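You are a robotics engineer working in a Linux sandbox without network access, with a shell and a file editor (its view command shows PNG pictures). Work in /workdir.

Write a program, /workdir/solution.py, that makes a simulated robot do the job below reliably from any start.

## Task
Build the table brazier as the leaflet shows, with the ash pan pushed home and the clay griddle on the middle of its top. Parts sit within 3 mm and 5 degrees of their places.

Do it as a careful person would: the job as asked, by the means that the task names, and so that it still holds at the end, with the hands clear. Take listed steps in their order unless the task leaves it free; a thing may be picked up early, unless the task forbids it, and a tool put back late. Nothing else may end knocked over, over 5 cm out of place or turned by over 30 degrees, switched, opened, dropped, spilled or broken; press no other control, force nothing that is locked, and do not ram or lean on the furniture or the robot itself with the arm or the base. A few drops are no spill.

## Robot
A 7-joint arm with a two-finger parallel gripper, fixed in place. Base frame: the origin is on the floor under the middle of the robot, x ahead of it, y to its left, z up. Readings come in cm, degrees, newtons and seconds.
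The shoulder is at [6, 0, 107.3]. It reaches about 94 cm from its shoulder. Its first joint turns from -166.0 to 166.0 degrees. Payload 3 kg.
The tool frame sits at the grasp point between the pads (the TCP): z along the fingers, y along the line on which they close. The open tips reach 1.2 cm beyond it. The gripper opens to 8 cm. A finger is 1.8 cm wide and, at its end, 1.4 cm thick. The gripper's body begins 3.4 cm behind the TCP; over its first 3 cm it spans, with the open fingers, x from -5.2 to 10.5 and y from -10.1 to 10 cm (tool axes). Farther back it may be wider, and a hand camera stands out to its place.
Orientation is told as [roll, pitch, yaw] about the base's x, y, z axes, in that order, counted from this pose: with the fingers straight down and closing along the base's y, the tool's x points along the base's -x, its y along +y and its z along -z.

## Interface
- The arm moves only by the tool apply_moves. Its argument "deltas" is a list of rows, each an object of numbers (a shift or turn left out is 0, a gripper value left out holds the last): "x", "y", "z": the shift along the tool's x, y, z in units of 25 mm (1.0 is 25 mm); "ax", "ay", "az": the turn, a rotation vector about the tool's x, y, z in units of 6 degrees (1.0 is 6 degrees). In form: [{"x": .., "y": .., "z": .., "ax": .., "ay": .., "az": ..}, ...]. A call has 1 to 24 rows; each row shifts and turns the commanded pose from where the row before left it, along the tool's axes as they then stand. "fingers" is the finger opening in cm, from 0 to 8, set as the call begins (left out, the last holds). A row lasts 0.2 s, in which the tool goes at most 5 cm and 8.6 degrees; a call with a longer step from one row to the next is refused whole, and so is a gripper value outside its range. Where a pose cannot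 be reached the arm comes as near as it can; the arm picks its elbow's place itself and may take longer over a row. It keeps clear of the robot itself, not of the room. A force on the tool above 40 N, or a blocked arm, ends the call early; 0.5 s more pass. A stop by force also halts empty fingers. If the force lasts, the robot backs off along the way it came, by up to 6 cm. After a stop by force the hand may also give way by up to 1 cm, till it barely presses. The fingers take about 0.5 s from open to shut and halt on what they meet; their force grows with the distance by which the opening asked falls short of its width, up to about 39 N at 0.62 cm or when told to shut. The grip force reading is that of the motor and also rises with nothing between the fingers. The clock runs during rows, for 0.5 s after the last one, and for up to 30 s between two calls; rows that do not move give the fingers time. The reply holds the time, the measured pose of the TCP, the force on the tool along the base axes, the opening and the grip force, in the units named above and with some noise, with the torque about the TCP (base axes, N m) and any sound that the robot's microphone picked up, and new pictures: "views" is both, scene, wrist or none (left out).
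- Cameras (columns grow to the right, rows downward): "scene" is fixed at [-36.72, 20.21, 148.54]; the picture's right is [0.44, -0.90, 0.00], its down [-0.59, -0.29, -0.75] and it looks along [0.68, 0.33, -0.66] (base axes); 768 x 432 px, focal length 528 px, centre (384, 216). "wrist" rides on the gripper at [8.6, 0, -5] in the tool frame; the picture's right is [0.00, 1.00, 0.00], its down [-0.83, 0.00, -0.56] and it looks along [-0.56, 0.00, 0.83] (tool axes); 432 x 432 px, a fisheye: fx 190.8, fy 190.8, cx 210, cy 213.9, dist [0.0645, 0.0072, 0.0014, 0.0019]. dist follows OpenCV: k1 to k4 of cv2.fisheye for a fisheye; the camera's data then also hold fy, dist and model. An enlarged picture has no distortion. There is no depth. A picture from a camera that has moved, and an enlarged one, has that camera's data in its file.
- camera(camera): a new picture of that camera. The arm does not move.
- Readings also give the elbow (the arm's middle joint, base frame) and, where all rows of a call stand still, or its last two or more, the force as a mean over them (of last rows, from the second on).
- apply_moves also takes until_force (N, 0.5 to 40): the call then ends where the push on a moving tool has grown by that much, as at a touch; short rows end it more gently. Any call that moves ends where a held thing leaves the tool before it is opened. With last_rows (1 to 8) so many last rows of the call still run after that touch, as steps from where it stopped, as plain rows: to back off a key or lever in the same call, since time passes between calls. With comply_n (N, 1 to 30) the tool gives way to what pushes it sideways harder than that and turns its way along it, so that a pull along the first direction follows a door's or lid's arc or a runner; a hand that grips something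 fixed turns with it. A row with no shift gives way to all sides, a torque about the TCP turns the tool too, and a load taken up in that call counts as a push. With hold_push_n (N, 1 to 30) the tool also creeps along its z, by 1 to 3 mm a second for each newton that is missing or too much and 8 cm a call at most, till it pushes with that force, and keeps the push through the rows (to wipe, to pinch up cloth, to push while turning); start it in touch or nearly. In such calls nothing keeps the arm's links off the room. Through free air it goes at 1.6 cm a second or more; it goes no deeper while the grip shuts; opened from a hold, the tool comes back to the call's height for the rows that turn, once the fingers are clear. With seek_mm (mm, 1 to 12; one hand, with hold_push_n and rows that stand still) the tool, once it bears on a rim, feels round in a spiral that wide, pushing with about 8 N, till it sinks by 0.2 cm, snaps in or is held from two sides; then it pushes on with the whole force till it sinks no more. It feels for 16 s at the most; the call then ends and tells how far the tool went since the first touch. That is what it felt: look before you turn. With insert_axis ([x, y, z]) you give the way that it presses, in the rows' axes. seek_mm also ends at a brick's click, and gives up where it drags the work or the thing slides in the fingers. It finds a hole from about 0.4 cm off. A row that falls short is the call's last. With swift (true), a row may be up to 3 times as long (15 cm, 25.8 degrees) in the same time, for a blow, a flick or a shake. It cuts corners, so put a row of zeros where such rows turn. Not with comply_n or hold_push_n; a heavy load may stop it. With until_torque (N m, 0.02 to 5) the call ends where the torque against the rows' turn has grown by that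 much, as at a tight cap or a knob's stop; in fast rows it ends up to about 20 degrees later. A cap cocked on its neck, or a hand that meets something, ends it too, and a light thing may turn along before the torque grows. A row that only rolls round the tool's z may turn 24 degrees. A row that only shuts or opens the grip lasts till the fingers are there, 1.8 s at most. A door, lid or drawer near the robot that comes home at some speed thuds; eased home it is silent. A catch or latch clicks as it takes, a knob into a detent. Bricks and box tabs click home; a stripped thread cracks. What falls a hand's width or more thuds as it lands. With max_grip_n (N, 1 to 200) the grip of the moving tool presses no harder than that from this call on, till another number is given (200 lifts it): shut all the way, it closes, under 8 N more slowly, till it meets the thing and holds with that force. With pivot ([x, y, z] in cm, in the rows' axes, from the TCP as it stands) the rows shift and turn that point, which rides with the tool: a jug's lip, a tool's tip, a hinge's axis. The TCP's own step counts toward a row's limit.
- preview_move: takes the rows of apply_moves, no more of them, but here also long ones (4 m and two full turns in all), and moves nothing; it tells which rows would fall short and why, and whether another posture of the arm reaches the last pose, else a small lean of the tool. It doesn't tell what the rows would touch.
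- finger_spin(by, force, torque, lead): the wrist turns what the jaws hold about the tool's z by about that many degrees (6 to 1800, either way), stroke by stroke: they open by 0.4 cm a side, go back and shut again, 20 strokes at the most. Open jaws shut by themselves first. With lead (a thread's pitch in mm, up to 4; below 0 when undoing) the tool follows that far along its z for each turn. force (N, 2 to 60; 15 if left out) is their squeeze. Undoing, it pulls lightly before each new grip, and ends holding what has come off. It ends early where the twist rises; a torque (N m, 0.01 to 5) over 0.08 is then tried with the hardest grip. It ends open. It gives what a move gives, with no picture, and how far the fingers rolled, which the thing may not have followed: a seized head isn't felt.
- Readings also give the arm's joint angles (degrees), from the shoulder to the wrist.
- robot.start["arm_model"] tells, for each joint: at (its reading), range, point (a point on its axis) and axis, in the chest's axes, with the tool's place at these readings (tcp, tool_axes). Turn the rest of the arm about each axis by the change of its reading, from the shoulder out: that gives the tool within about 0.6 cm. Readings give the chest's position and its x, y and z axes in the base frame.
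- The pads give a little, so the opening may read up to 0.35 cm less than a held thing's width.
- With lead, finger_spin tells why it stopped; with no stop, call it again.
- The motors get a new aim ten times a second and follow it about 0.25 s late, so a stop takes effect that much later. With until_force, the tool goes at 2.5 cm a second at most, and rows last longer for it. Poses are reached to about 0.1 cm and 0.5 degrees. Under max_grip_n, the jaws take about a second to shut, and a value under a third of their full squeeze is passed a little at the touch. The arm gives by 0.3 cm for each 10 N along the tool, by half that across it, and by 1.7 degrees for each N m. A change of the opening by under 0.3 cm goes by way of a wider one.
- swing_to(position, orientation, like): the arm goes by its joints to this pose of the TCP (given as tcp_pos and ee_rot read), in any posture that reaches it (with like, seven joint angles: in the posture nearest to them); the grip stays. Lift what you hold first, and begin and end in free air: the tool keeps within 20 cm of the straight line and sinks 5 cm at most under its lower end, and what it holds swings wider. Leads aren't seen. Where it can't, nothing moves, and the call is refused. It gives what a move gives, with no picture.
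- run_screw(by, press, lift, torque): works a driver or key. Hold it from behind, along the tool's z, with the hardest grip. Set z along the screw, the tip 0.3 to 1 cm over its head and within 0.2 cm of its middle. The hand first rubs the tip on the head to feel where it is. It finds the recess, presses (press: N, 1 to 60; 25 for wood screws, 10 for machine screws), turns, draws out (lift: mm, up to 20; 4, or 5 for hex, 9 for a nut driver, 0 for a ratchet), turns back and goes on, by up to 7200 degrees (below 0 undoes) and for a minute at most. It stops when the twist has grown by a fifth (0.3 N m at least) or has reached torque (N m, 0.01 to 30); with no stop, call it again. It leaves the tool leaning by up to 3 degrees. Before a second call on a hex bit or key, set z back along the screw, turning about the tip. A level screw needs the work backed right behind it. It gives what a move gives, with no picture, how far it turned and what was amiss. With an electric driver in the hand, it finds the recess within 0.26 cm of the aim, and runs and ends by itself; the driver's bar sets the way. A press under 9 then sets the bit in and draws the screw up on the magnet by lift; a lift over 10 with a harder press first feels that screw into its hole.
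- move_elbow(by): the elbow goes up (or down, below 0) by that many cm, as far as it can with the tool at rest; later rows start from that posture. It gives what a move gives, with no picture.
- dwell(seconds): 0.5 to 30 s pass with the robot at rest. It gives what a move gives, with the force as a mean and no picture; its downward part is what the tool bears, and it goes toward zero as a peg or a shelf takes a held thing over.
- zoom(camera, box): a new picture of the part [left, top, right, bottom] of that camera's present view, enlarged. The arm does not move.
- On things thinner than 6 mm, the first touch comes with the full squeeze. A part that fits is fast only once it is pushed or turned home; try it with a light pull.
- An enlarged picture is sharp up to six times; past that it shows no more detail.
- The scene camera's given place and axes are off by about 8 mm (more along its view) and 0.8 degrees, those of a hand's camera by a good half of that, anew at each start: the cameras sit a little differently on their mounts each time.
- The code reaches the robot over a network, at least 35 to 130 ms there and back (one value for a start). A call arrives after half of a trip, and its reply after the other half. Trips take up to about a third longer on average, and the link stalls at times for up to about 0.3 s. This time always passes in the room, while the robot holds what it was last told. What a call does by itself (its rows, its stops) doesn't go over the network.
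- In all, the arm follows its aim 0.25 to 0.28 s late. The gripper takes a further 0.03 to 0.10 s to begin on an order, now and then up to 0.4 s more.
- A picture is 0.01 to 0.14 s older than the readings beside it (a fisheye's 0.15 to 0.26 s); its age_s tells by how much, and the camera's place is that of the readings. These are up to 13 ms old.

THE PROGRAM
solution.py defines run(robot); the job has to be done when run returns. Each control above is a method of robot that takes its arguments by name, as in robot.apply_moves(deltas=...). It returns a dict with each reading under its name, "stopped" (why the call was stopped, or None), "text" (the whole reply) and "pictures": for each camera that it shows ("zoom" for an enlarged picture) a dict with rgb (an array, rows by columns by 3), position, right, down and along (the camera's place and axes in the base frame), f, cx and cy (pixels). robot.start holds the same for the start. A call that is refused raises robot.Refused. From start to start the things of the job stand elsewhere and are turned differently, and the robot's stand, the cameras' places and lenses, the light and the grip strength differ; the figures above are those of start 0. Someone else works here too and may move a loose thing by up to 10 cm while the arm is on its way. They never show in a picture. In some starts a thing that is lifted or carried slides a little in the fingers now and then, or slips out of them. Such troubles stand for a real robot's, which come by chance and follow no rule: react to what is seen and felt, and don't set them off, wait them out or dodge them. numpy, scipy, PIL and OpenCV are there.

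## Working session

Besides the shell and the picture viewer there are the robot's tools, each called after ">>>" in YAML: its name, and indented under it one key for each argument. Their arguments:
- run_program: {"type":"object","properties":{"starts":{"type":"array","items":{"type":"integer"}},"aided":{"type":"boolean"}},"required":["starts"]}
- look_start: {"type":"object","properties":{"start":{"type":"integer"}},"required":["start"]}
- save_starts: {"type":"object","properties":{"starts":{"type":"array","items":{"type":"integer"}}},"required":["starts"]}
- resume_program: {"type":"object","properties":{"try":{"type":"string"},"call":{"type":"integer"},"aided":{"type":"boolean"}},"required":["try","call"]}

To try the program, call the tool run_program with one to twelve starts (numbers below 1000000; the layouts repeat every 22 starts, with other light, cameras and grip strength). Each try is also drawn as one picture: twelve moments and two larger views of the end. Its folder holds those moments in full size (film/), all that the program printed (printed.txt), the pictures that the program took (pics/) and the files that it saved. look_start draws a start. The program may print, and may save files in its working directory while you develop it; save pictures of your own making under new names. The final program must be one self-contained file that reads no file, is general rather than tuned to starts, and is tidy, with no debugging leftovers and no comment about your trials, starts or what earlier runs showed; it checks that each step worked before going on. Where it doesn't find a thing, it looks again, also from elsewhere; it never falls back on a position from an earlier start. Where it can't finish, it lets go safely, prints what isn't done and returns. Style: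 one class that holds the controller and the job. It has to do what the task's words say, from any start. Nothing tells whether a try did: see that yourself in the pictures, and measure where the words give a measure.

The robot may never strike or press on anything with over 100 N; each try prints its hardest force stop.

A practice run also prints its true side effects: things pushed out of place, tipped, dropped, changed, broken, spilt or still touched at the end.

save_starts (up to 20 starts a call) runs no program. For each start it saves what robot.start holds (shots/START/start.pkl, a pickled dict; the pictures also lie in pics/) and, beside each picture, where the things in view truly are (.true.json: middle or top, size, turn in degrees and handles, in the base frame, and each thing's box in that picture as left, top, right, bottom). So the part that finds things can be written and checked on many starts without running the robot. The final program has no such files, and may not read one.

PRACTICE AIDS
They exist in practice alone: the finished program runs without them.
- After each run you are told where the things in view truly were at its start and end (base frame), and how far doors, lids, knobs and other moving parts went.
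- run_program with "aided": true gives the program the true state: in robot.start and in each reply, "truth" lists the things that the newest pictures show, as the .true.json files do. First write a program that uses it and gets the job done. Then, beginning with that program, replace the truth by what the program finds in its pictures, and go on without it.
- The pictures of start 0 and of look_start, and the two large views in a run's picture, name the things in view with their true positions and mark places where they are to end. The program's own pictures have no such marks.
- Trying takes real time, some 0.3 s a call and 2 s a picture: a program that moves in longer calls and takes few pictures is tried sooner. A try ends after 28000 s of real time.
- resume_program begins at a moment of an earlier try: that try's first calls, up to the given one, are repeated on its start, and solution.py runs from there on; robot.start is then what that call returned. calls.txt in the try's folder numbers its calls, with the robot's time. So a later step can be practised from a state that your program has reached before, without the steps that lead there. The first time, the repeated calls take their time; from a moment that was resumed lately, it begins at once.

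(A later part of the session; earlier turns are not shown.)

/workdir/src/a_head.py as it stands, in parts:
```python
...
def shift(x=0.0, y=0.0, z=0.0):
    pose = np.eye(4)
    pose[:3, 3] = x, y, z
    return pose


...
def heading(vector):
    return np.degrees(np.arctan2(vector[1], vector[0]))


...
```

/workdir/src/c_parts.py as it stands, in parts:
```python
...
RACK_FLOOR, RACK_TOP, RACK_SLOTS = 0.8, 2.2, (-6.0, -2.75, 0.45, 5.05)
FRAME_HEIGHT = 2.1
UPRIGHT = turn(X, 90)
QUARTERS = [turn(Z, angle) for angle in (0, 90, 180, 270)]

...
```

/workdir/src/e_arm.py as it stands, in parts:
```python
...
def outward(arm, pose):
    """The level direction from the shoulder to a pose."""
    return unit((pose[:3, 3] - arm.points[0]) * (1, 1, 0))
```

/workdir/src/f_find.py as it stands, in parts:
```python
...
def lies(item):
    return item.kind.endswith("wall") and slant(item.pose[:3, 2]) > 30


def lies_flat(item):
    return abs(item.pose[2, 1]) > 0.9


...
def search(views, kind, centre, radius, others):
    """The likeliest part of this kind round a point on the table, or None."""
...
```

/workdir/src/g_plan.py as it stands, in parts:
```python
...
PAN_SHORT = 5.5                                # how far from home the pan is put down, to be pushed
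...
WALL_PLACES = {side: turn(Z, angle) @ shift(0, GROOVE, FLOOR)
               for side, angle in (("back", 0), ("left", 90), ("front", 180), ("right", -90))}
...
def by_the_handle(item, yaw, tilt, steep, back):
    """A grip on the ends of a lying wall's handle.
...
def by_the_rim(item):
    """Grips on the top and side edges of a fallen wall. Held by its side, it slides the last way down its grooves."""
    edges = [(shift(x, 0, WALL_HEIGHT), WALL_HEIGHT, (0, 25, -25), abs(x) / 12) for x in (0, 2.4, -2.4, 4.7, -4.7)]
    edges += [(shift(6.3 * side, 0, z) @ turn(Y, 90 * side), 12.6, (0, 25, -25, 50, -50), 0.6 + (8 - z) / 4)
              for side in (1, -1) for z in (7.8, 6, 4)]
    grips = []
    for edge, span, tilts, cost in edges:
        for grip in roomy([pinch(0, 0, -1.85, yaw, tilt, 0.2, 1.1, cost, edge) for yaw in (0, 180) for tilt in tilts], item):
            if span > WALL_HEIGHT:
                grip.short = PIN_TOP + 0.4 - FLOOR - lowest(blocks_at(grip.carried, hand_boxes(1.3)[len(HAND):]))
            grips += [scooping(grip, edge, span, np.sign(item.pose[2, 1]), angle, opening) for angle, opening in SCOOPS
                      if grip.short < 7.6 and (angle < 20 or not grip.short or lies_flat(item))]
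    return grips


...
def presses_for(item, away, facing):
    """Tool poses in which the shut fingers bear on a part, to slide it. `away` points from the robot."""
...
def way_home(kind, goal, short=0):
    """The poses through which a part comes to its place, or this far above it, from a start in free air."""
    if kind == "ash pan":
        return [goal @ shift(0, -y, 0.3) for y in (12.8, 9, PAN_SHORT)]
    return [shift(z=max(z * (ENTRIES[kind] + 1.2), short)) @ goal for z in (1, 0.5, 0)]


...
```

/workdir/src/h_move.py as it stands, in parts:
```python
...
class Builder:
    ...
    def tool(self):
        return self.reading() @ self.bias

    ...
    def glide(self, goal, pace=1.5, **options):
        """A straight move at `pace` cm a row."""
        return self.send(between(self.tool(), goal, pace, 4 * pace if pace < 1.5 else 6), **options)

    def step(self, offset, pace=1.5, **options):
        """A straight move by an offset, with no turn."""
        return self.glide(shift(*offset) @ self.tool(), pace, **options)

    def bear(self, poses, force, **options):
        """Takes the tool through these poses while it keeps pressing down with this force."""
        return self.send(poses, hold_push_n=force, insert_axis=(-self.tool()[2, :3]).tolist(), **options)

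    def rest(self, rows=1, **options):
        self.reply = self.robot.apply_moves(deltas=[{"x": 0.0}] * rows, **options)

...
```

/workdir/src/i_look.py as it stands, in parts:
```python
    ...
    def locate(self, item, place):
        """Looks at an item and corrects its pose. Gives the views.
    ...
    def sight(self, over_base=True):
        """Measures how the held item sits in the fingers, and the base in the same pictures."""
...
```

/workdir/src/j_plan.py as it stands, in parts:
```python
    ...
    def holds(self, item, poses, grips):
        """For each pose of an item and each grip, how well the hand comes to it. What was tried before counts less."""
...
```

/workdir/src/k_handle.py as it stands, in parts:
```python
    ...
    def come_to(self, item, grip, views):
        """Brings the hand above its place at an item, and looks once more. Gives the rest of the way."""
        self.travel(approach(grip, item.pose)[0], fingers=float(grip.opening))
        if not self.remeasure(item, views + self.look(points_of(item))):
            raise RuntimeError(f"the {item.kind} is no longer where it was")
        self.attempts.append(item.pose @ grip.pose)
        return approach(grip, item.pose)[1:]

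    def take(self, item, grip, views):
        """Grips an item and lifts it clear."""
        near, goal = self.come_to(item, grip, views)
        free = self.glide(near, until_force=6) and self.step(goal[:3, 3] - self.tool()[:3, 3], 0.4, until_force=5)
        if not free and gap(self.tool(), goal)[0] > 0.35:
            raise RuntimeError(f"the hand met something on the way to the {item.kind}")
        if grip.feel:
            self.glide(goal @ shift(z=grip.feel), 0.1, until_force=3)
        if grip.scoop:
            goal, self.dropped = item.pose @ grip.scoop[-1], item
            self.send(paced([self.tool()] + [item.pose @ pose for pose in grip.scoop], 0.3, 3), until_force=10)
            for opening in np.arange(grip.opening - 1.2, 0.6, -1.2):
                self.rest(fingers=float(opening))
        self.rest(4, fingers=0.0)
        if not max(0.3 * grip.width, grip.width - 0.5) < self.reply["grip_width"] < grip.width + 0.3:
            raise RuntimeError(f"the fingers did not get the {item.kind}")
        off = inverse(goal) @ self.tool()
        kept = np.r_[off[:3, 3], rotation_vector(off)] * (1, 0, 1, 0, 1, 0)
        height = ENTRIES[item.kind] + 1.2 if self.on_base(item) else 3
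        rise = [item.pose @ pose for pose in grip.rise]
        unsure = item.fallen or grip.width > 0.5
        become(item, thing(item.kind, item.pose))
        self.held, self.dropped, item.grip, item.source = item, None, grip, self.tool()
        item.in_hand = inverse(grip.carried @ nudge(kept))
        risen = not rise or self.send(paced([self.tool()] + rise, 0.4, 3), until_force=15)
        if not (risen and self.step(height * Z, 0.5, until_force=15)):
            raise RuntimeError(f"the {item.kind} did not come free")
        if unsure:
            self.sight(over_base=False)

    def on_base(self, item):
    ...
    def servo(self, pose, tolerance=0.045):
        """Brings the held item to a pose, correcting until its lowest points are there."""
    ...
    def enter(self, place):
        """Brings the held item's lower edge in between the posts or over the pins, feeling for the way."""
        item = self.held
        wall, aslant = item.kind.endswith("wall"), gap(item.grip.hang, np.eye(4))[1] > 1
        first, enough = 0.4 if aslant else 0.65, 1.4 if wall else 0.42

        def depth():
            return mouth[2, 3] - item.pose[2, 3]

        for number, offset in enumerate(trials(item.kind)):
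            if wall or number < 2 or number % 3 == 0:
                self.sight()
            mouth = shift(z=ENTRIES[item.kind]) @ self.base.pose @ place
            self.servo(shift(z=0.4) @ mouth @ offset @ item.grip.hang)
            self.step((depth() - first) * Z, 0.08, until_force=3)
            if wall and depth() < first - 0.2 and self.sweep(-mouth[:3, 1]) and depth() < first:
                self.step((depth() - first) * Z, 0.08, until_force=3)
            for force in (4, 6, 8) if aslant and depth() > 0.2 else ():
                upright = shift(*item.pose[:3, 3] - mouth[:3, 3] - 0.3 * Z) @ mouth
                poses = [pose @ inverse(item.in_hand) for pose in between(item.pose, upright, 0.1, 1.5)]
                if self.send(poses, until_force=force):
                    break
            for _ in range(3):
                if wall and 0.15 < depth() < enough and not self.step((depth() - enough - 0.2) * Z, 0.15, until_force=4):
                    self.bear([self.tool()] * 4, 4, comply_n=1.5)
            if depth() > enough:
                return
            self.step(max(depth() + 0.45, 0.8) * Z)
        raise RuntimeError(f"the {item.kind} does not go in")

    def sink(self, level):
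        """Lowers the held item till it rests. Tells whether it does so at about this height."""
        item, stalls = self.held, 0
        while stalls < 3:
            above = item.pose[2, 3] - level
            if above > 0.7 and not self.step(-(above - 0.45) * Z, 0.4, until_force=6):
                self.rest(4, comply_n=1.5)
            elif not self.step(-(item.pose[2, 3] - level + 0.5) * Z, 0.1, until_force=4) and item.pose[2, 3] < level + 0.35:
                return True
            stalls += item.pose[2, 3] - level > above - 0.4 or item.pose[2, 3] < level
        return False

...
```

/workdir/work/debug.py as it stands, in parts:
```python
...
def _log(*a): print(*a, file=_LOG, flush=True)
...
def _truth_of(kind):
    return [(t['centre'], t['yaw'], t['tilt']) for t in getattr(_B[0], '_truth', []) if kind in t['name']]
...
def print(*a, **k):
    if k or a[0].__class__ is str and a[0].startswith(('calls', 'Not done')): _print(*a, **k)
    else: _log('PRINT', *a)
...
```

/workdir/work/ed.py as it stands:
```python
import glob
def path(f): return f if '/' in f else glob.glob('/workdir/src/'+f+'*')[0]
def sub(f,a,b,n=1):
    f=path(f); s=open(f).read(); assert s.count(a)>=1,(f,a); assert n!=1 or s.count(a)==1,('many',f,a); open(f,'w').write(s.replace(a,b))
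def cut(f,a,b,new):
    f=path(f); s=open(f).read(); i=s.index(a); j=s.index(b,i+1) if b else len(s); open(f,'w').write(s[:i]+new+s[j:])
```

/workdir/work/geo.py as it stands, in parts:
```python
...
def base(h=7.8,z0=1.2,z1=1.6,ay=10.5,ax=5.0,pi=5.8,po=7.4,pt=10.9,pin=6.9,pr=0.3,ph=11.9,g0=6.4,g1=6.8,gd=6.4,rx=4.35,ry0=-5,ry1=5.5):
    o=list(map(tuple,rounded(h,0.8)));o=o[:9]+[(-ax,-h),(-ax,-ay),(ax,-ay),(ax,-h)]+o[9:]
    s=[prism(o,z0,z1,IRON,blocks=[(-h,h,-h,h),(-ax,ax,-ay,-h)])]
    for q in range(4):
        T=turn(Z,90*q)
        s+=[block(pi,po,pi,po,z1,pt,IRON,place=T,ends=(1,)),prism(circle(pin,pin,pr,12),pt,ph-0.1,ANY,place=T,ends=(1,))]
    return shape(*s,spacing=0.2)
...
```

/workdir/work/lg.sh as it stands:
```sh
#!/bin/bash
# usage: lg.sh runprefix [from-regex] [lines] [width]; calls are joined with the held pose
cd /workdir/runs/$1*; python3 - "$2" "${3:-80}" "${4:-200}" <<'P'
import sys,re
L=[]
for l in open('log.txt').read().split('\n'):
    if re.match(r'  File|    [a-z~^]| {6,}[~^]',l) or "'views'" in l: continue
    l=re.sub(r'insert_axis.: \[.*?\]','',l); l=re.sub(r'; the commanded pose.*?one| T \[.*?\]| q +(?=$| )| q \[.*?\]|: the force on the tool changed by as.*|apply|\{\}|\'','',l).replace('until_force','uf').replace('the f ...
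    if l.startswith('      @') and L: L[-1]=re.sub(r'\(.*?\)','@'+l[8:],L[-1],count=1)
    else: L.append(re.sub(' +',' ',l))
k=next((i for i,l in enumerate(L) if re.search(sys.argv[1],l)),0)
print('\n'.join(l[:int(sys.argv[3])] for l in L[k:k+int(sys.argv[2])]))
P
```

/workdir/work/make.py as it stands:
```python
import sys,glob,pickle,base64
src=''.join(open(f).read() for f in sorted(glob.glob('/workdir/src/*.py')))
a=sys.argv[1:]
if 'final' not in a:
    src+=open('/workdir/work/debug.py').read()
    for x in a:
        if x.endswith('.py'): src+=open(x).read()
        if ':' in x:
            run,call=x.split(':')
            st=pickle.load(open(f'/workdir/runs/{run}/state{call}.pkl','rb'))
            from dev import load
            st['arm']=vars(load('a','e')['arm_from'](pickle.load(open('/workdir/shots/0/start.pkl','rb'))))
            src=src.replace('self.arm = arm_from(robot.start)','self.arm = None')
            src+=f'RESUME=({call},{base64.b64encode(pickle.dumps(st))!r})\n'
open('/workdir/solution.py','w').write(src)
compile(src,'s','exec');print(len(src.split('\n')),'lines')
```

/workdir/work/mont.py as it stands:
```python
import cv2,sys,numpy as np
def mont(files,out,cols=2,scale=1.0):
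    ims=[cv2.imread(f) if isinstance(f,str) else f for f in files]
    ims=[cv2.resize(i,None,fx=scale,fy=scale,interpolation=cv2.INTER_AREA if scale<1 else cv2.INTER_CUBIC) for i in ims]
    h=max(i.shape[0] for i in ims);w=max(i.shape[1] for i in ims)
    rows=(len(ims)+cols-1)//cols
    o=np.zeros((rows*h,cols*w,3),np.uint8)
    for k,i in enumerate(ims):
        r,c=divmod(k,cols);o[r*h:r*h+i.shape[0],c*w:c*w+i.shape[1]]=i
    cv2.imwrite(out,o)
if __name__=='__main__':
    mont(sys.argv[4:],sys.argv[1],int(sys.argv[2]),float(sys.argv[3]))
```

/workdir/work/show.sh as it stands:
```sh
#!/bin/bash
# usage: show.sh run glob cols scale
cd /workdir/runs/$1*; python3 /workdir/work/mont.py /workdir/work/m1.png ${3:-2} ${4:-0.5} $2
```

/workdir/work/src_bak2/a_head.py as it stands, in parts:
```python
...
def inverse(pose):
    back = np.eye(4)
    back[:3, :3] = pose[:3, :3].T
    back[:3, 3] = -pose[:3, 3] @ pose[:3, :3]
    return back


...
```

```bash
cd /workdir/work; ./lg.sh 046_start104 'INSTALL ash' 140 190 | tail -88 | grep -v "REMEASURE\|AGAIN\|ROUND" | grep -A5 "SIGHT\|RAISE" | grep -v "^--" | head -60; cat /workdir/src/h_move.py | grep -n "steady\|strained"
```

```text
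SIGHT ash pan base (0.00 0.00 0.00 | -0.0 0.0 -0.0) item (39.54 1.09 3.05 | 1.2 -0.3 89.8) from grip (0.01 -0.01 -0.01 | 0.2 -1.2 0.3) [0.95/88] err [-0.1 0.2 -0. ] tilt 1/0 d032_sight_ash_p
 #199 t447.0 24 (2.82 -17.95 18.74 | 0.7 7.3 97.6) F [-0.1, 0.0, -1.5] w 1.4 25.8 
 #200 t449.1 8 (0.20 -21.08 3.76 | 0.3 8.2 90.2) F [-0.1, -1.0, -1.1] w 1.4 25.6 
 BASE (0.00 0.00 0.00 | -0.0 0.0 -0.0) 0.00/0
SIGHT ash pan base (0.00 0.00 0.00 | -0.0 0.0 -0.0) item (0.15 -19.57 2.07 | -1.1 0.4 0.1) from grip (-0.01 -0.02 -0.03 | -0.1 -0.2 -0.0) [0.86/88, 0.86/88, 0.52/73] err [ 0. 0.1 -0.1] tilt 
 #204 t460.1 1 {uf: 6} @(-0.04 -19.52 2.11 | 0.0 -0.0 0.1) F [0.6, 0.5, -2.2] w 1.4 26.3
 #205 t462.5 24 {uf: 5} @(-0.15 -17.42 2.05 | 0.0 -0.0 0.1) F [0.2, 0.3, -1.5] w 1.4 26.1 STOP 9
RAISE in advance the ash pan does not go through the notch
PRINT the ash pan does not go through the notch
 route -1.1 42
 #206 t488.9 24 {uf: 5} (36.40 -2.43 15.04 | -0.2 7.2 178.1) F [0.9, 1.1, -1.6] w 1.4 26.4 
 #207 t493.9 5 {uf: 5} (41.01 0.88 5.72 | -0.1 7.6 180.0) F [0.7, 0.4, -2.2] w 1.4 25.9
 #208 t494.6 1 {uf: 6} @(39.50 1.10 4.11 | -0.2 0.2 89.9) F [-0.5, 0.0, -2.2] w 1.4 26.2
SIGHT ash pan base (0.00 0.00 0.00 | 0.0 0.0 0.0) item (39.39 1.19 3.06 | -0.1 -0.0 90.1) from grip (0.11 -0.01 0.03 | -0.1 0.1 0.2) [0.91/123] err [-0. -0. -0.] tilt 0/0 d039_sight_ash_pan
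 #232 t554.0 6 (43.54 4.09 4.77 | -0.1 -7.1 30.0) F [0.0, 0.9, -1.4] w 1.4 26.1
 #233 t556.0 7 {uf: 6} @(41.92 3.23 0.36 | 0.1 -0.0 119.7) F [0.2, -0.2, -0.9] w 1.4 25.9 
 #234 t558.2 9 {uf: 4} @(42.03 3.30 0.03 | 0.1 -0.0 120.3) F [0.3, -0.6, -0.7] w 1.4 25.9 STOP 8
 #235 t559.6 3 {fingers: 3.3} (43.58 4.16 1.79 | 0.0 -7.1 30.6) F [-0.24, -0.01, 0.24] w 3.27 0.1
 #236 t562.5 5 {uf: 10} (43.37 4.03 7.53 | 0.0 -7.1 30.6) F [1.0, 0.2, 0.1] w 3.27 0.1
SIGHT ash pan base (0.00 0.00 0.00 | 0.0 0.0 0.0) item (41.93 3.32 3.10 | 0.5 -0.1 120.1) from grip (-0.00 -0.01 -0.10 | 0.1 -0.6 0.1) [0.93/88] err [-0.2 0.1 -0. ] tilt 0/0 d042_sight_ash_p
 #249 t593.2 24 (6.04 -13.83 20.18 | 1.8 5.8 108.7) F [0.0, 0.0, -0.8] w 1.37 25.9 
 #250 t595.8 10 (-0.01 -21.02 4.01 | 0.3 7.8 90.2) F [-0.9, 0.4, -0.7] w 1.37 26.3 
 BASE (0.00 0.00 0.00 | 0.0 0.0 0.0) 0.00/0
SIGHT ash pan base (0.00 0.00 0.00 | 0.0 0.0 0.0) item (-0.04 -19.49 2.42 | -1.1 0.2 0.1) from grip (-0.00 -0.02 -0.13 | 0.1 0.4 0.0) [0.84/88, 0.89/88, 0.58/73] err [ 0. 0. -0.] tilt 1/1 d0
 #254 t606.8 1 {uf: 6} @(-0.00 -19.58 2.10 | -0.1 0.2 0.1) F [-0.1, 0.4, -1.8] w 1.37 25.4
 #255 t607.6 1 {uf: 6} @(-0.00 -19.59 2.06 | -0.2 0.2 0.1) F [-0.5, 0.1, -1.6] w 1.37 26.4
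 #256 t608.4 1 {uf: 6} @(0.07 -19.44 2.11 | -0.1 0.2 0.1) F [0.1, 0.4, -1.2] w 1.37 25.6
 #257 t609.2 1 {uf: 6} @(0.07 -19.46 2.06 | -0.2 0.2 0.1) F [-0.2, -0.9, -0.9] w 1.37 25.5
 #258 t610.0 1 {uf: 6} @(0.02 -19.62 2.12 | -0.2 0.2 0.1) F [-0.3, 0.9, -1.6] w 1.37 26.0
128:        for steady, (top, inward) in product((True, False) if self.held else (False,), heights):
138:            arc = steadied(arc) if steady else arc
159:            strained = np.any(slack[3:] < 0) or np.degrees(np.abs(np.diff(joints, axis=0)).max()) > 45
160:            merit = -lacking.max() - lacking.sum() / 30 - 0.7 * strained
```

```bash
cd /workdir/work; ./show.sh 046_start104 'd023*.jpg' 1 0.8
```

```text
(no output)
```

View /workdir/work/m1.png

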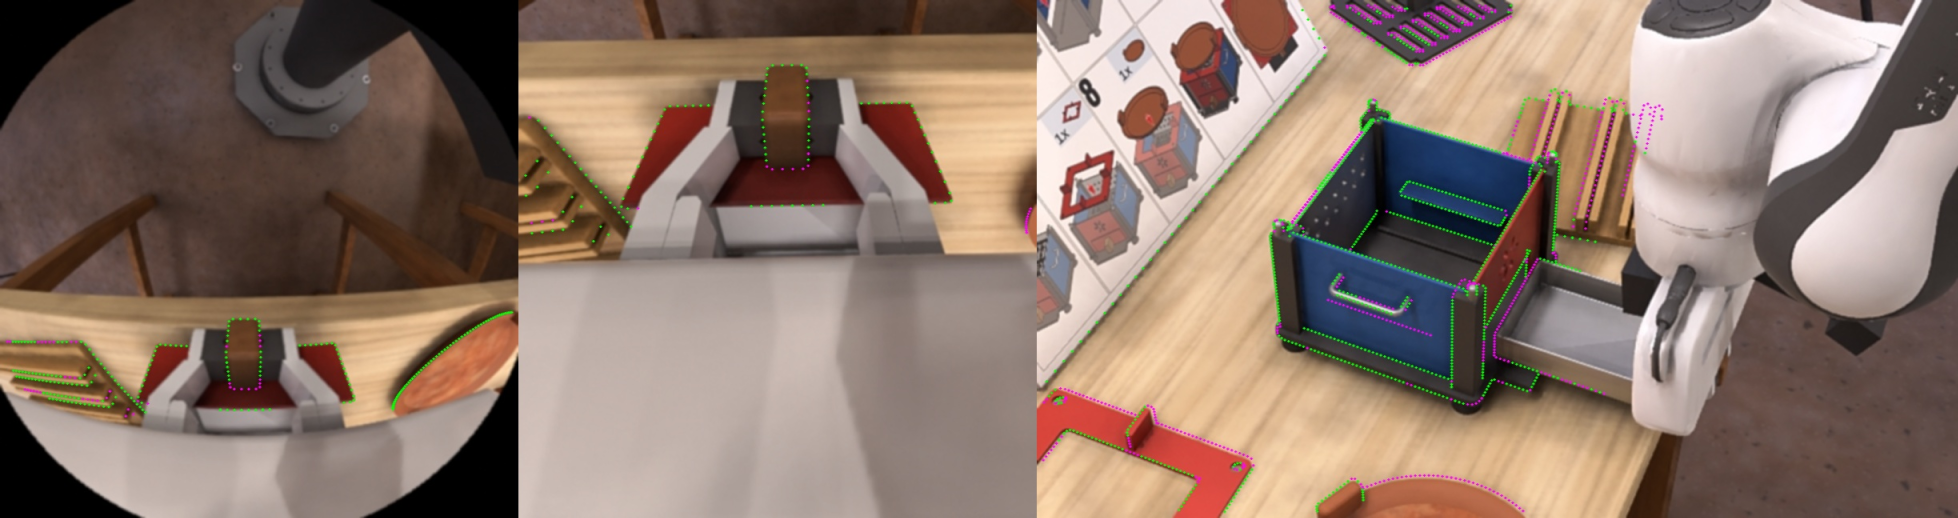

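```bash
cd /workdir/work; python3 - <<'P'
from ed import *
sub('k','''            self.sight()
            outside, _, inside = way_home(item.kind, self.base.pose @ place)
            self.servo(outside, 0.06)
            if not self.step(inside[:3, 3] - outside[:3, 3], 0.3, until_force=5):
                raise RuntimeError("the ash pan does not go through the notch")
            place = place @ shift(y=-PAN_SHORT)
''','''            self.feed(place)
            place = place @ shift(y=-PAN_SHORT)
''')
sub('k','''    def sink(self, level):''','''    def feed(self, place):
        """Brings the held ash pan through the notch and in between the rails, trying to either side if it catches."""
        item = self.held
        self.sight()
        start, _, inside = way_home(item.kind, self.base.pose @ place)

        def short():
            return (inside - item.pose)[:3, 3] @ inside[:3, 1]

        for x in (0, 0, 0.15, -0.15, 0.3, -0.3):
            self.servo(start @ shift(x), 0.06)
            if self.step(short() * inside[:3, 1], 0.3, until_force=5):
                return
            start = inside @ shift(y=-short() - 0.5)
        raise RuntimeError("the ash pan does not go through the notch")

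    def sink(self, level):''')
sub('g','''if grip.short < 7.6 and (angle < 20 or not grip.short or lies_flat(item))]''','''if grip.short < 7.6 and (not angle or lies(item)) and (angle < 20 or not grip.short or lies_flat(item))]''')
sub('k','''        if unsure:
            self.sight(over_base=False)
''','''        self.rest(3)
        if item.kind.endswith("wall") and -self.reply["ft_force"][2] > WALL_WEIGHT + 1:
            raise RuntimeError(f"something came up with the {item.kind}")
        if unsure:
            self.sight(over_base=False)
''')
sub('c','''FRAME_HEIGHT = 2.1
''','''FRAME_HEIGHT = 2.1
WALL_WEIGHT = 2.3                              # newtons, of the heaviest
''')
P
grep -n "mean" /workdir/runs/046_start310/calls.txt | head -2; python3 - <<'P'
import glob,re,collections,numpy as np
S=collections.defaultdict(list)
for f in glob.glob('/workdir/runs/04[16]*/log.txt'):
    L=open(f).read().split('\n')
    for i,l in enumerate(L):
        if l.startswith('SIGHT'):
            x=next((x for x in L[i::-1] if "'views'" in x)); S[l.split()[1]].append(float(re.search(r'F \[(.*?)\]',x)[1].split(',')[2]))
for k,v in S.items(): print(k,len(v),np.percentile(v,[0,5,25,50,75,100]).round(2))
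P
grep -h "'views'" /workdir/runs/046_start404/log.txt | head -2 | cut -c1-200; ./lg.sh 046_start404 'INSTALL handle' 60 200 | grep -v "^ #.*w 0.0"
```

```text
pierced 26 [-2.27 -2.22 -2.1  -1.98 -1.82  1.86]
handle 83 [-6.33 -5.12 -2.55 -2.41 -2.26  2.94]
draught 24 [-1.78 -1.68 -1.62 -1.5  -1.38 -1.05]
ash 46 [-2.1  -1.89 -1.8  -1.67 -1.55 -1.01]
grate 38 [-3.95 -3.83 -3.72 -3.62 -3.5  -3.16]
pot 42 [-4.21 -4.12 -4.   -3.92 -3.78 -3.54]
griddle 36 [-3.13 -2.75 -2.61 -2.48 -2.36 -2.14]
   #2 t3.2 apply1 {'views': 'wrist'} (33.81 41.51 112.28 | -0.1 -0.2 56.1) F [-0.23, -0.13, -0.09] T [0.01, -0.02, 0.03] w 7.99 0.1 q   
   #4 t8.3 apply1 {'views': 'wrist'} (1.43 -1.05 22.75 | 0.1 -3.1 143.0) F [0.21, -0.03, 0.06] T [0.01, 0.01, -0.01] w 7.99 0.0 q   
INSTALL handle wall call 46 cpu 34
ROUND call 46
 #47 t105.5 12 (21.98 5.02 15.03 | 0.2 10.0 -39.2) F [-0.1, 1.0, 0.3] w 1.32 0.2 
REMEASURE handle wall True (24.33 4.98 2.00 | 91.5 -3.7 -111.0) change (-0.02 0.07 0.03 | 0.1 0.2 -0.8) err [-0. 0. 0.1] tilt 91/92 d006_re_handle_wall
REMEASURE handle wall True (9.74 11.43 1.78 | 90.6 2.4 87.6) change (-0.01 0.02 -0.04 | 0.4 0.0 1.9) err [ 0. -0.1 0. ] tilt 91/90 d007_re_handle_wall
SLIDE handle wall (18.54 6.96 4.95 | -0.0 5.0 135.0) [ 4. -0. -0.] 
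REMEASURE handle wall True (24.32 4.94 1.98 | 91.7 -3.7 -111.0) change (0.03 -0.02 -0.00 | 0.2 -0.0 -0.0) err [-0. -0. 0.] tilt 92/92 d008_re_handle_wall
ROUND call 57
REMEASURE handle wall True (11.76 10.41 1.46 | 90.0 0.3 96.4) change (-0.92 -0.33 2.07 | -0.6 8.8 2.0) err [ 0.1 -0.1 -0.1] tilt 90/89 d009_re_handle_wall
REMEASURE handle wall False (28.34 4.93 1.98 | 91.7 -3.7 -111.0) change (-0.00 -0.00 0.00 | -0.0 0.0 0.0) err [ 1.5 -0.6 0.3] tilt 92/92 d010_re_handle_wall
SLIDE handle wall (18.52 11.18 4.51 | 0.0 -0.0 -0.0) [-4. 0. 0.] 
REMEASURE handle wall True (11.71 10.41 1.55 | 90.3 -0.3 96.6) change (0.00 0.08 -0.05 | 0.3 0.2 0.6) err [ 0.1 -0.1 0. ] tilt 90/89 d011_re_handle_wall
ROUND call 68
REMEASURE handle wall True (24.01 6.92 1.63 | 91.6 -0.2 -98.4) change (-0.32 -0.19 4.77 | -0.1 12.5 -3.9) err [ 0. -0. -0.] tilt 92/92 d012_re_handle_wall
REMEASURE handle wall True (24.01 6.91 1.62 | 91.5 -0.2 -98.4) change (0.01 -0.02 -0.01 | -0.0 0.0 0.1) err [ 0. -0. -0.] tilt 92/92 d013_re_handle_wall
REMEASURE handle wall True (8.32 10.08 1.45 | 89.1 0.1 100.4) change (-0.47 -0.09 0.24 | -1.2 3.8 -0.4) err [0. 0. 0.] tilt 89/89 d014_re_handle_wall
SLIDE handle wall (17.93 7.52 4.56 | -0.0 5.0 150.0) [ 5.8 1.6 -0. ] 
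REMEASURE handle wall True (24.00 6.91 1.63 | 91.6 -0.2 -98.4) change (0.00 0.01 0.01 | 0.1 0.0 -0.0) err [ 0. -0. -0.] tilt 92/92 d015_re_handle_wall
ROUND call 83
REMEASURE handle wall True (29.23 8.97 1.60 | 91.5 -0.4 -94.4) change (-0.31 -0.01 0.53 | -0.0 4.0 0.0) err [ 0. 0. -0.] tilt 92/92 d016_re_handle_wall
REMEASURE handle wall False (8.32 10.08 1.45 | 89.1 0.1 100.4) change (0.00 -0.00 0.00 | -0.0 0.0 -0.0) err [-4.9 -1.3 0. ] tilt 89/89 d017_re_handle_wall
TAKE handle wall (-0.00 1.70 7.08 | -0.0 60.0 90.0) open 6.800000000000001 scoop 46 short 0.0
 #88 t207.8 7 {fingers: 6.8} (22.81 9.51 9.06 | -0.5 14.3 -4.4) F [-1.2, 0.6, -0.5] w 6.74 0.0 
REMEASURE handle wall True (29.22 8.97 1.60 | 91.4 -0.2 -94.4) change (0.01 0.00 0.00 | -0.1 0.1 -0.1) err [-0. 0. -0.] tilt 91/92 d018_re_handle_wall
 #91 t210.8 3 {uf: 6} (22.79 9.50 5.52 | -0.1 14.5 -4.4) F [0.1, 0.2, 0.4] w 6.74 0.1
 #92 t212.9 7 {uf: 5} (22.83 9.54 3.17 | -0.1 14.4 -4.4) F [0.2, 0.8, -0.8] w 6.74 0.1 
 #93 t214.5 4 {fingers: 0.0} (22.82 9.51 3.14 | -0.1 14.5 -4.4) F [0.12, -0.02, 0.12] w 5.27 24.0
RAISE in take the handle wall slipped out of the fingers
PRINT the handle wall slipped out of the fingers
 #95 t219.8 5 {uf: 10, fingers: 1.5} (22.83 9.61 11.07 | -0.3 22.7 -4.3) F [-0.3, -0.9, 0.3] w 1.5 0.0
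AGAIN call 95
 #96 t221.8 6 (19.55 10.92 23.32 | 0.2 -5.1 -19.8) F [-0.2, -0.2, -1.2] w 1.5 0.1
 #98 t227.2 19 (25.24 6.23 23.29 | -0.3 -4.9 120.8) F [-1.4, 0.2, 0.6] w 1.5 0.1 
 BASE (-0.01 0.03 -0.01 | 0.0 -0.0 -0.0) 0.76/924
REMEASURE draught wall True (18.23 -12.14 0.82 | 0.7 -0.0 2.5) change (-0.02 0.05 0.00 | 0.3 0.0 -0.1) err [-0.1 -0.1 0. ] tilt 1/2 d019_re_draught_wall
```

```bash
cd /workdir/work; ls /workdir/runs/046_start404/*.jpg | sed -n 7,24p | xargs -n1 basename | tr '\n' ' '; cat show.sh
```

```text
d007_re_handle_wall.jpg d008_re_handle_wall.jpg d009_re_handle_wall.jpg d010_re_handle_wall.jpg d011_re_handle_wall.jpg d012_re_handle_wall.jpg d013_re_handle_wall.jpg d014_re_handle_wall.jpg d015_re_handle_wall.jpg d016_re_handle_wall.jpg d017_re_handle_wall.jpg d018_re_handle_wall.jpg d019_re_draught_wall.jpg d020_re_handle_wall.jpg d021_re_rack.jpg d022_re_grate.jpg d023_re_ash_pan.jpg d024_again.jpg #!/bin/bash
# usage: show.sh run glob cols scale
cd /workdir/runs/$1*; python3 /workdir/work/mont.py /workdir/work/m1.png ${3:-2} ${4:-0.5} $2
```

```bash
cd /workdir/runs/046_start404; python3 /workdir/work/mont.py /workdir/work/m1.png 2 0.62 d006*.jpg d009*.jpg d012*.jpg d016*.jpg
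```

```text
(no output)
```

View /workdir/work/m1.png

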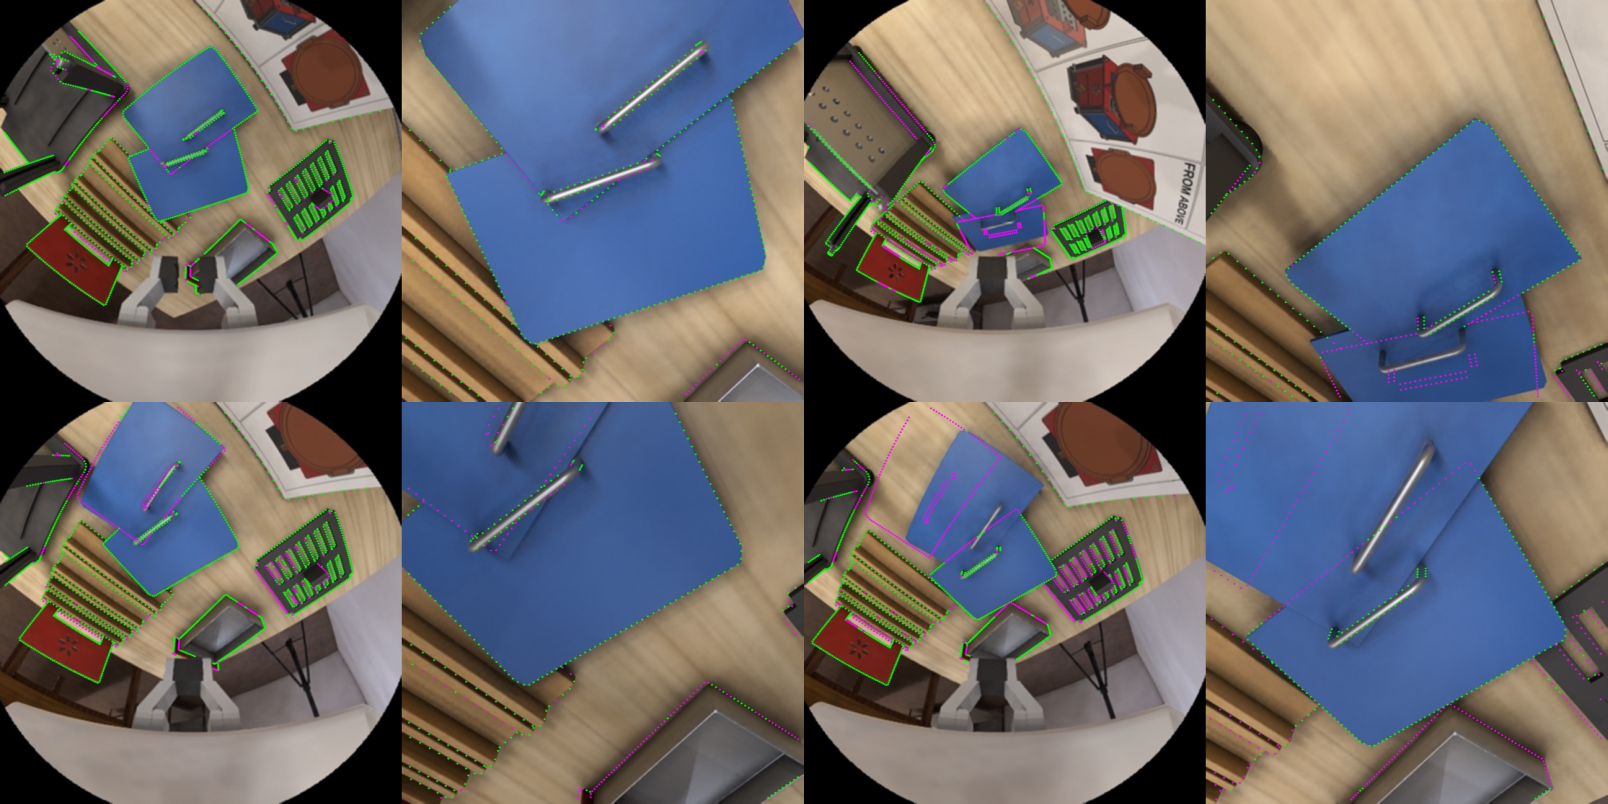

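```bash
cd /workdir/work; cat > xdraw.py <<'P'
def EXPERIMENT(b):
    B = b.base.pose
    it = min((t for t in b.things if t.kind == 'handle wall'), key=lambda t: (inverse(B) @ t.pose)[0, 3])
    views = b.locate(it, WALL_PLACES['right'])
    gs = [by_the_handle(it, yaw, tilt, 60, 0) for yaw in (90, -90) for tilt in range(-32, 33, 8)]
    for g in gs: g.rise = []
    b.cover = lambda *a: 0
    m = b.holds(it, [it.pose], gs)[0]; _log('MERITS', m.round(1))
    g = gs[int(np.argmax(np.minimum(m, 0.8) - [g.cost for g in gs]))]
    near, goal = b.come_to(it, g, views)
    b.glide(near, until_force=6); b.step(goal[:3, 3] - b.tool()[:3, 3], 0.4, until_force=5)
    b.rest(4, fingers=0.0)
    b.step(0.35 * Z, 0.2)
    b.rest(2, views='wrist')
    for _ in range(2):
        b.step(B[:3, :3] @ (-0.5, 2.0, 0), 0.3, until_force=6)
        b.rest(2, views='wrist')
    b.rest(3, fingers=6.8); b.step(5 * Z)
    it.pose = shift(*B[:3, :3] @ (-1, 4, 0)) @ it.pose
    b.locate(it, WALL_PLACES['right'])
P
python3 make.py 046_start404:46 xdraw.py
```

```text
2183 lines
```

>>> resume_program:
  try: "046_start404"
  call: 46
  aided: true

```text
start 404: the program ran to its end; ended at 138 s after 22 calls; force stops 0; side effects: none; picture: runs/047_start404/film.png
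truly, at the start (base frame, cm): pierced wall middle [46.6, 36.6, 79.3], turned 2.0 degrees; handle wall middle [42.8, 56.8, 75.9], turned 88.0 degrees; handle wall middle [48.7, 52.0, 76.0], turned -111.0 degrees; draught wall middle [46.8, 33.3, 79.3], turned 2.0 degrees; ash pan middle [64.5, 46.7, 75.7], turned 12.0 degrees; fire grate middle [63.3, 64.9, 75.5], turned 92.0 degrees; pot frame middle [6.2, 55.9, 75.0], turned 178.0 degrees; clay griddle middle [8.0, 37.1, 75.5], turned 175.0 degrees; brazier base middle [28.5, 44.1, 79.9], turned 0.0 degrees; wall rack middle [46.5, 39.4, 75.1], turned 2.0 degrees
truly, at the end (base frame, cm): pierced wall middle [28.5, 52.0, 80.3], turned 0.0 degrees; handle wall middle [41.9, 59.8, 75.7], turned 87.0 degrees; handle wall middle [47.8, 55.0, 75.7], turned -111.0 degrees; draught wall middle [46.8, 33.3, 79.3], turned 2.0 degrees; ash pan middle [64.5, 46.7, 75.7], turned 12.0 degrees; fire grate middle [63.3, 64.9, 75.5], turned 92.0 degrees; pot frame middle [6.2, 55.9, 75.0], turned 178.0 degrees; clay griddle middle [8.0, 37.1, 75.5], turned 175.0 degrees; brazier leaflet middle [31.4, 75.8, 87.3], turned 1.0 degrees; brazier base middle [28.5, 44.1, 79.9], turned 0.0 degrees; wall rack middle [46.5, 39.4, 75.1], turned 2.0 degrees
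calls 68 t 137.8 real 28 cpu 7
```

```bash
cd /workdir/work; ./lg.sh 047 MERITS 30 190; grep "wrist" /workdir/runs/047*/log.txt | cut -c1-150 | sed -n 3,5p; ls /workdir/runs/047*/pics/*.png | xargs -n1 basename | tr '\n' ' '; cd /workdir/runs/047*; python3 /workdir/work/mont.py /workdir/work/m1.png 3 1.2 $(ls pics/*.png | tail -6)
```

```text
MERITS [-0.3 -0.2 -0.1 0.1 0.3 0.4 0.4 0.2 -1.1 -0.3 -0.2 -0.1 0.1 0.3
 0.4 0.4 0.2 -1.1]
 #51 t112.2 18 {fingers: 6.8} (16.15 11.32 9.42 | 3.2 15.3 178.9) F [0.1, 0.2, -0.4] w 6.83 0.0 
REMEASURE handle wall True (9.75 11.42 1.81 | 90.6 3.7 87.8) change (0.02 -0.02 -0.01 | -0.4 0.0 -0.2) err [ 0. -0.1 0. ] tilt 91/90 d003_re_handle_wall
 #54 t115.4 3 {uf: 6} (16.11 11.25 5.81 | 3.7 15.4 179.0) F [0.1, 0.1, -0.2] w 6.83 0.1
 #55 t117.5 7 {uf: 5} (16.08 11.32 3.34 | 3.8 15.4 179.0) F [-0.5, -0.5, 0.2] w 6.83 0.0 
 #56 t119.1 4 {fingers: 0.0} (16.08 11.33 3.34 | 3.7 15.4 179.0) F [-0.08, -0.28, -0.05] w 5.24 23.4
 #57 t120.2 2 (16.14 11.41 3.51 | 3.7 15.4 179.0) F [0.0, -0.2, -4.2] w 5.24 24.0
 #59 t123.2 7 {uf: 6} (15.62 13.39 3.76 | 3.6 15.4 178.9) F [-0.4, 0.2, -4.9] w 5.24 23.7 
 #61 t125.8 7 {uf: 6} (15.37 14.35 3.73 | 3.4 15.4 178.8) F [-0.3, 0.7, -4.3] w 5.24 23.9 STOP 5
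 #63 t128.3 3 {fingers: 6.8} (15.32 14.34 3.75 | 3.7 15.5 178.9) F [0.11, 0.28, -0.79] w 6.84 0.1
 #64 t129.7 4 (15.29 14.22 8.72 | 3.7 15.5 178.9) F [0.5, 0.8, 0.2] w 6.84 0.1
 #65 t135.4 24 (13.07 15.49 14.98 | -3.6 -5.7 5.3) F [-1.1, -0.4, 1.1] w 6.84 0.0 
 #66 t137.0 5 (12.47 15.92 15.08 | -0.1 -5.0 -30.4) F [0.5, 0.6, 0.0] w 6.84 0.1
REMEASURE handle wall True (8.99 14.53 1.49 | 90.1 0.3 87.2) change (-0.86 -0.37 0.27 | -0.5 -0.7 3.4) err [ 0.2 -0.1 -0. ] tilt 90/89 d004_re_handle_wall
REMEASURE handle wall False (24.46 4.98 1.81 | 90.9 -3.8 -111.1) change (0.00 0.00 0.00 | 0.0 0.0 0.0) err [ 1. -3. 0.2] tilt 91/92 d005_re_handle_wall

   #58 t121.2 apply2 {'views': 'wrist'} (16.08 11.36 3.58 | 3.7 15.4 179.0) F [-0.16, 0.22, -4.22] T [0.07, 0.03, -0.03] w 5.24 24.2 q   
   #60 t124.2 apply2 {'views': 'wrist'} (15.64 13.37 3.77 | 3.6 15.4 179.0) F [-0.34, 0.17, -4.23] T [0.12, -0.01, 0.0] w 5.24 23.9 q   
   #62 t126.8 apply2 {'views': 'wrist'} (15.32 14.34 3.75 | 3.7 15.5 178.9) F [0.12, 0.12, -4.21] T [0.12, 0.01, 0.01] w 5.24 23.9 q   
059_zoom.png 060_scene.png 062_wrist.png 063_zoom.png 066_wrist.png 067_zoom.png 073_wrist.png 075_wrist.png 078_wrist.png 084_wrist.png 085_zoom.png 
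```

View /workdir/work/m1.png

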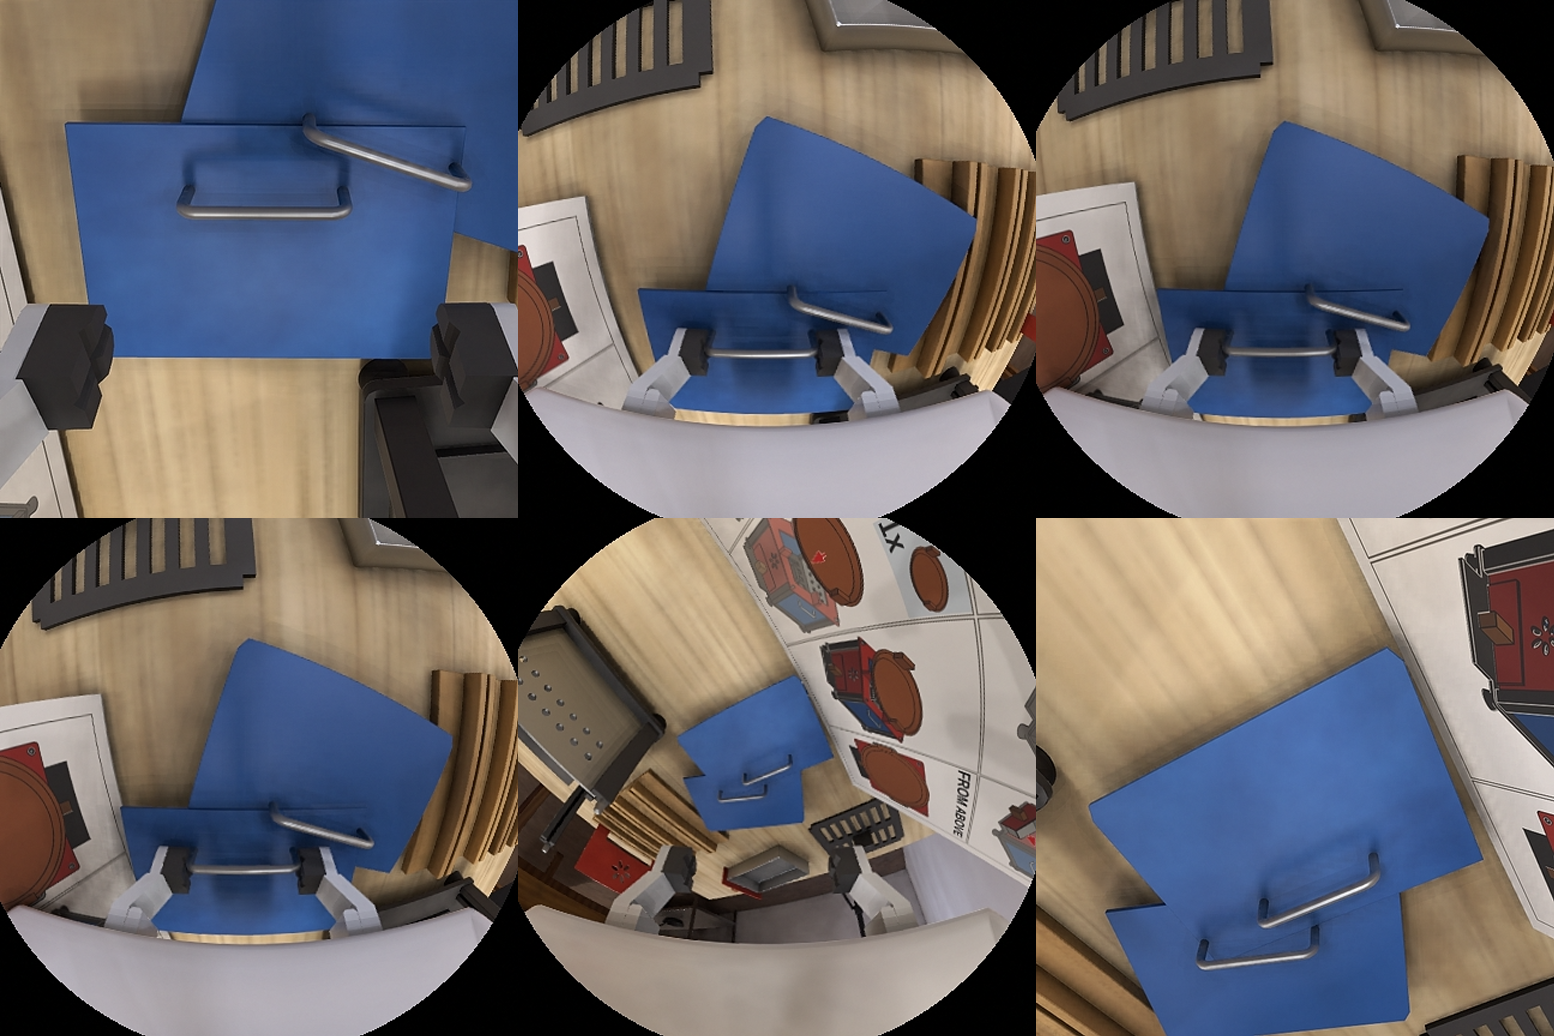

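```bash
cd /workdir/work; cat > xpress.py <<'P'
def EXPERIMENT(b):
    B = b.base.pose
    it, other = sorted((t for t in b.things if t.kind == 'handle wall'), key=lambda t: (inverse(B) @ t.pose)[0, 3])
    views = b.locate(it, WALL_PLACES['right'])
    b.cover = lambda *a: 0
    ps = [p for p in presses_for(it, outward(b.arm, it.pose), heading(B[:3, 0])) if p.cost < 0.2]
    m = b.holds(it, [np.eye(4)], ps)[0]
    p = ps[int(np.argmax(m))]
    _, goal = b.come_to(it, Record(**{**vars(p), 'pose': inverse(it.pose) @ p.pose}), views)
    b.glide(shift(z=0.6) @ goal, 0.8, until_force=5)
    b.step(-1.1 * Z, 0.1, until_force=4)
    for f in (8, 14, 20, 28):
        b.bear([b.tool()] * 8, f, views='wrist')
        _log('TRUTH', _truth_of('handle'))
    b.step(4 * Z, 1.0)
    b.locate(it, WALL_PLACES['right'])
    _log('TRUTH', _truth_of('handle'))
P
python3 make.py 046_start404:46 xpress.py
```

```text
2180 lines
```

>>> resume_program:
  try: "046_start404"
  call: 46
  aided: true

```text
start 404: the program ran to its end; ended at 133 s after 17 calls; force stops 0; side effects: none; picture: runs/048_start404/film.png
truly, at the start (base frame, cm): pierced wall middle [46.6, 36.6, 79.3], turned 2.0 degrees; handle wall middle [42.8, 56.8, 75.9], turned 88.0 degrees; handle wall middle [48.7, 52.0, 76.0], turned -111.0 degrees; draught wall middle [46.8, 33.3, 79.3], turned 2.0 degrees; ash pan middle [64.5, 46.7, 75.7], turned 12.0 degrees; fire grate middle [63.3, 64.9, 75.5], turned 92.0 degrees; pot frame middle [6.2, 55.9, 75.0], turned 178.0 degrees; clay griddle middle [8.0, 37.1, 75.5], turned 175.0 degrees; brazier base middle [28.5, 44.1, 79.9], turned 0.0 degrees; wall rack middle [46.5, 39.4, 75.1], turned 2.0 degrees
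truly, at the end (base frame, cm): pierced wall middle [28.5, 52.0, 80.3], turned 0.0 degrees; handle wall middle [42.9, 56.9, 75.9], turned 87.0 degrees; handle wall middle [48.8, 52.2, 76.0], turned -112.0 degrees; draught wall middle [46.8, 33.3, 79.3], turned 2.0 degrees; ash pan middle [64.5, 46.7, 75.7], turned 12.0 degrees; fire grate middle [63.3, 64.9, 75.5], turned 92.0 degrees; pot frame middle [6.2, 55.9, 75.0], turned 178.0 degrees; clay griddle middle [8.0, 37.1, 75.5], turned 175.0 degrees; brazier leaflet middle [31.5, 75.4, 87.3], turned 0.0 degrees; brazier base middle [28.5, 44.1, 79.9], turned 0.0 degrees; wall rack middle [46.5, 39.4, 75.1], turned 2.0 degrees
calls 63 t 133.0 real 28 cpu 8
```

```bash
cd /workdir/work; grep "hold_push\|TRUTH\|REMEAS" /workdir/runs/048*/log.txt | sed "s/'insert_axis': \[[^]]*\]//" | cut -c1-190; cd /workdir/runs/048*; python3 /workdir/work/mont.py /workdir/work/m1.png 3 1.0 $(ls pics/*.png | tail -3)
```

```text
REMEASURE handle wall True (9.78 11.43 1.84 | 90.9 3.5 87.8) change (-0.02 0.08 -0.00 | 0.7 0.2 0.7) err [ 0.  -0.1  0. ] tilt 91/90 d001_re_handle_wall
REMEASURE handle wall True (24.47 5.02 1.83 | 91.0 -3.7 -110.9) change (-0.13 -0.10 -0.08 | -0.3 0.3 -0.8) err [ 0.1  0.  -0.1] tilt 91/92 d002_re_handle_wall
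REMEASURE handle wall True (9.79 11.47 1.78 | 90.8 3.3 87.8) change (0.04 -0.05 0.02 | -0.1 0.0 0.2) err [ 0.1 -0.1 -0. ] tilt 91/90 d003_re_handle_wall
   #56 t119.2 apply8 {'hold_push_n': 8, , 'views': 'wrist'} (15.83 11.48 4.85 | 0.2 4.6 0.1) F [-1.97, -2.32, 7.05] T [-0.12, -0.07, -0.04] w 0.01 18.0 q [47, 48, 9, 90, -4, 45, 57]  
TRUTH [([42.8, 56.8, 75.9], 87.0, 91), ([48.7, 52.1, 76.0], -111.0, 91)]
   #57 t121.5 apply8 {'hold_push_n': 14, , 'views': 'wrist'} (15.86 11.53 4.84 | 0.3 4.4 0.1) F [-3.02, -3.43, 13.04] T [-0.09, -0.06, -0.05] w 0.01 17.9 q [47, 48, 9, 90, -4, 45, 57]  
TRUTH [([42.8, 56.9, 75.9], 87.0, 91), ([48.7, 52.1, 76.0], -111.0, 91)]
   #58 t123.7 apply8 {'hold_push_n': 20, , 'views': 'wrist'} (15.89 11.55 4.82 | 0.4 4.2 0.1) F [-4.02, -4.36, 19.21] T [-0.17, -0.13, -0.07] w 0.01 17.0 q [48, 48, 9, 90, -4, 44, 57]  
TRUTH [([42.9, 56.9, 75.9], 87.0, 91), ([48.7, 52.1, 76.0], -111.0, 91)]
   #59 t125.9 apply8 {'hold_push_n': 28, , 'views': 'wrist'} (15.92 11.64 4.80 | 0.4 4.1 0.0) F [-6.45, -7.27, 27.11] T [-0.23, -0.15, -0.05] w 0.01 17.7 q [48, 48, 9, 90, -4, 44, 57]  
TRUTH [([42.9, 57.0, 75.9], 87.0, 91), ([48.8, 52.2, 76.0], -112.0, 91)]
REMEASURE handle wall True (9.81 11.64 1.77 | 90.4 2.8 87.1) change (0.17 -0.00 0.00 | -0.4 -0.7 0.5) err [-0.  -0.1  0. ] tilt 90/90 d004_re_handle_wall
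REMEASURE handle wall True (24.38 5.00 2.03 | 91.8 -3.3 -111.4) change (0.06 0.20 0.08 | 0.8 -0.5 -0.4) err [-0.1 -0.1  0.1] tilt 92/92 d005_re_handle_wall
TRUTH [([42.9, 56.9, 75.9], 87.0, 90), ([48.8, 52.2, 76.0], -112.0, 92)]
```

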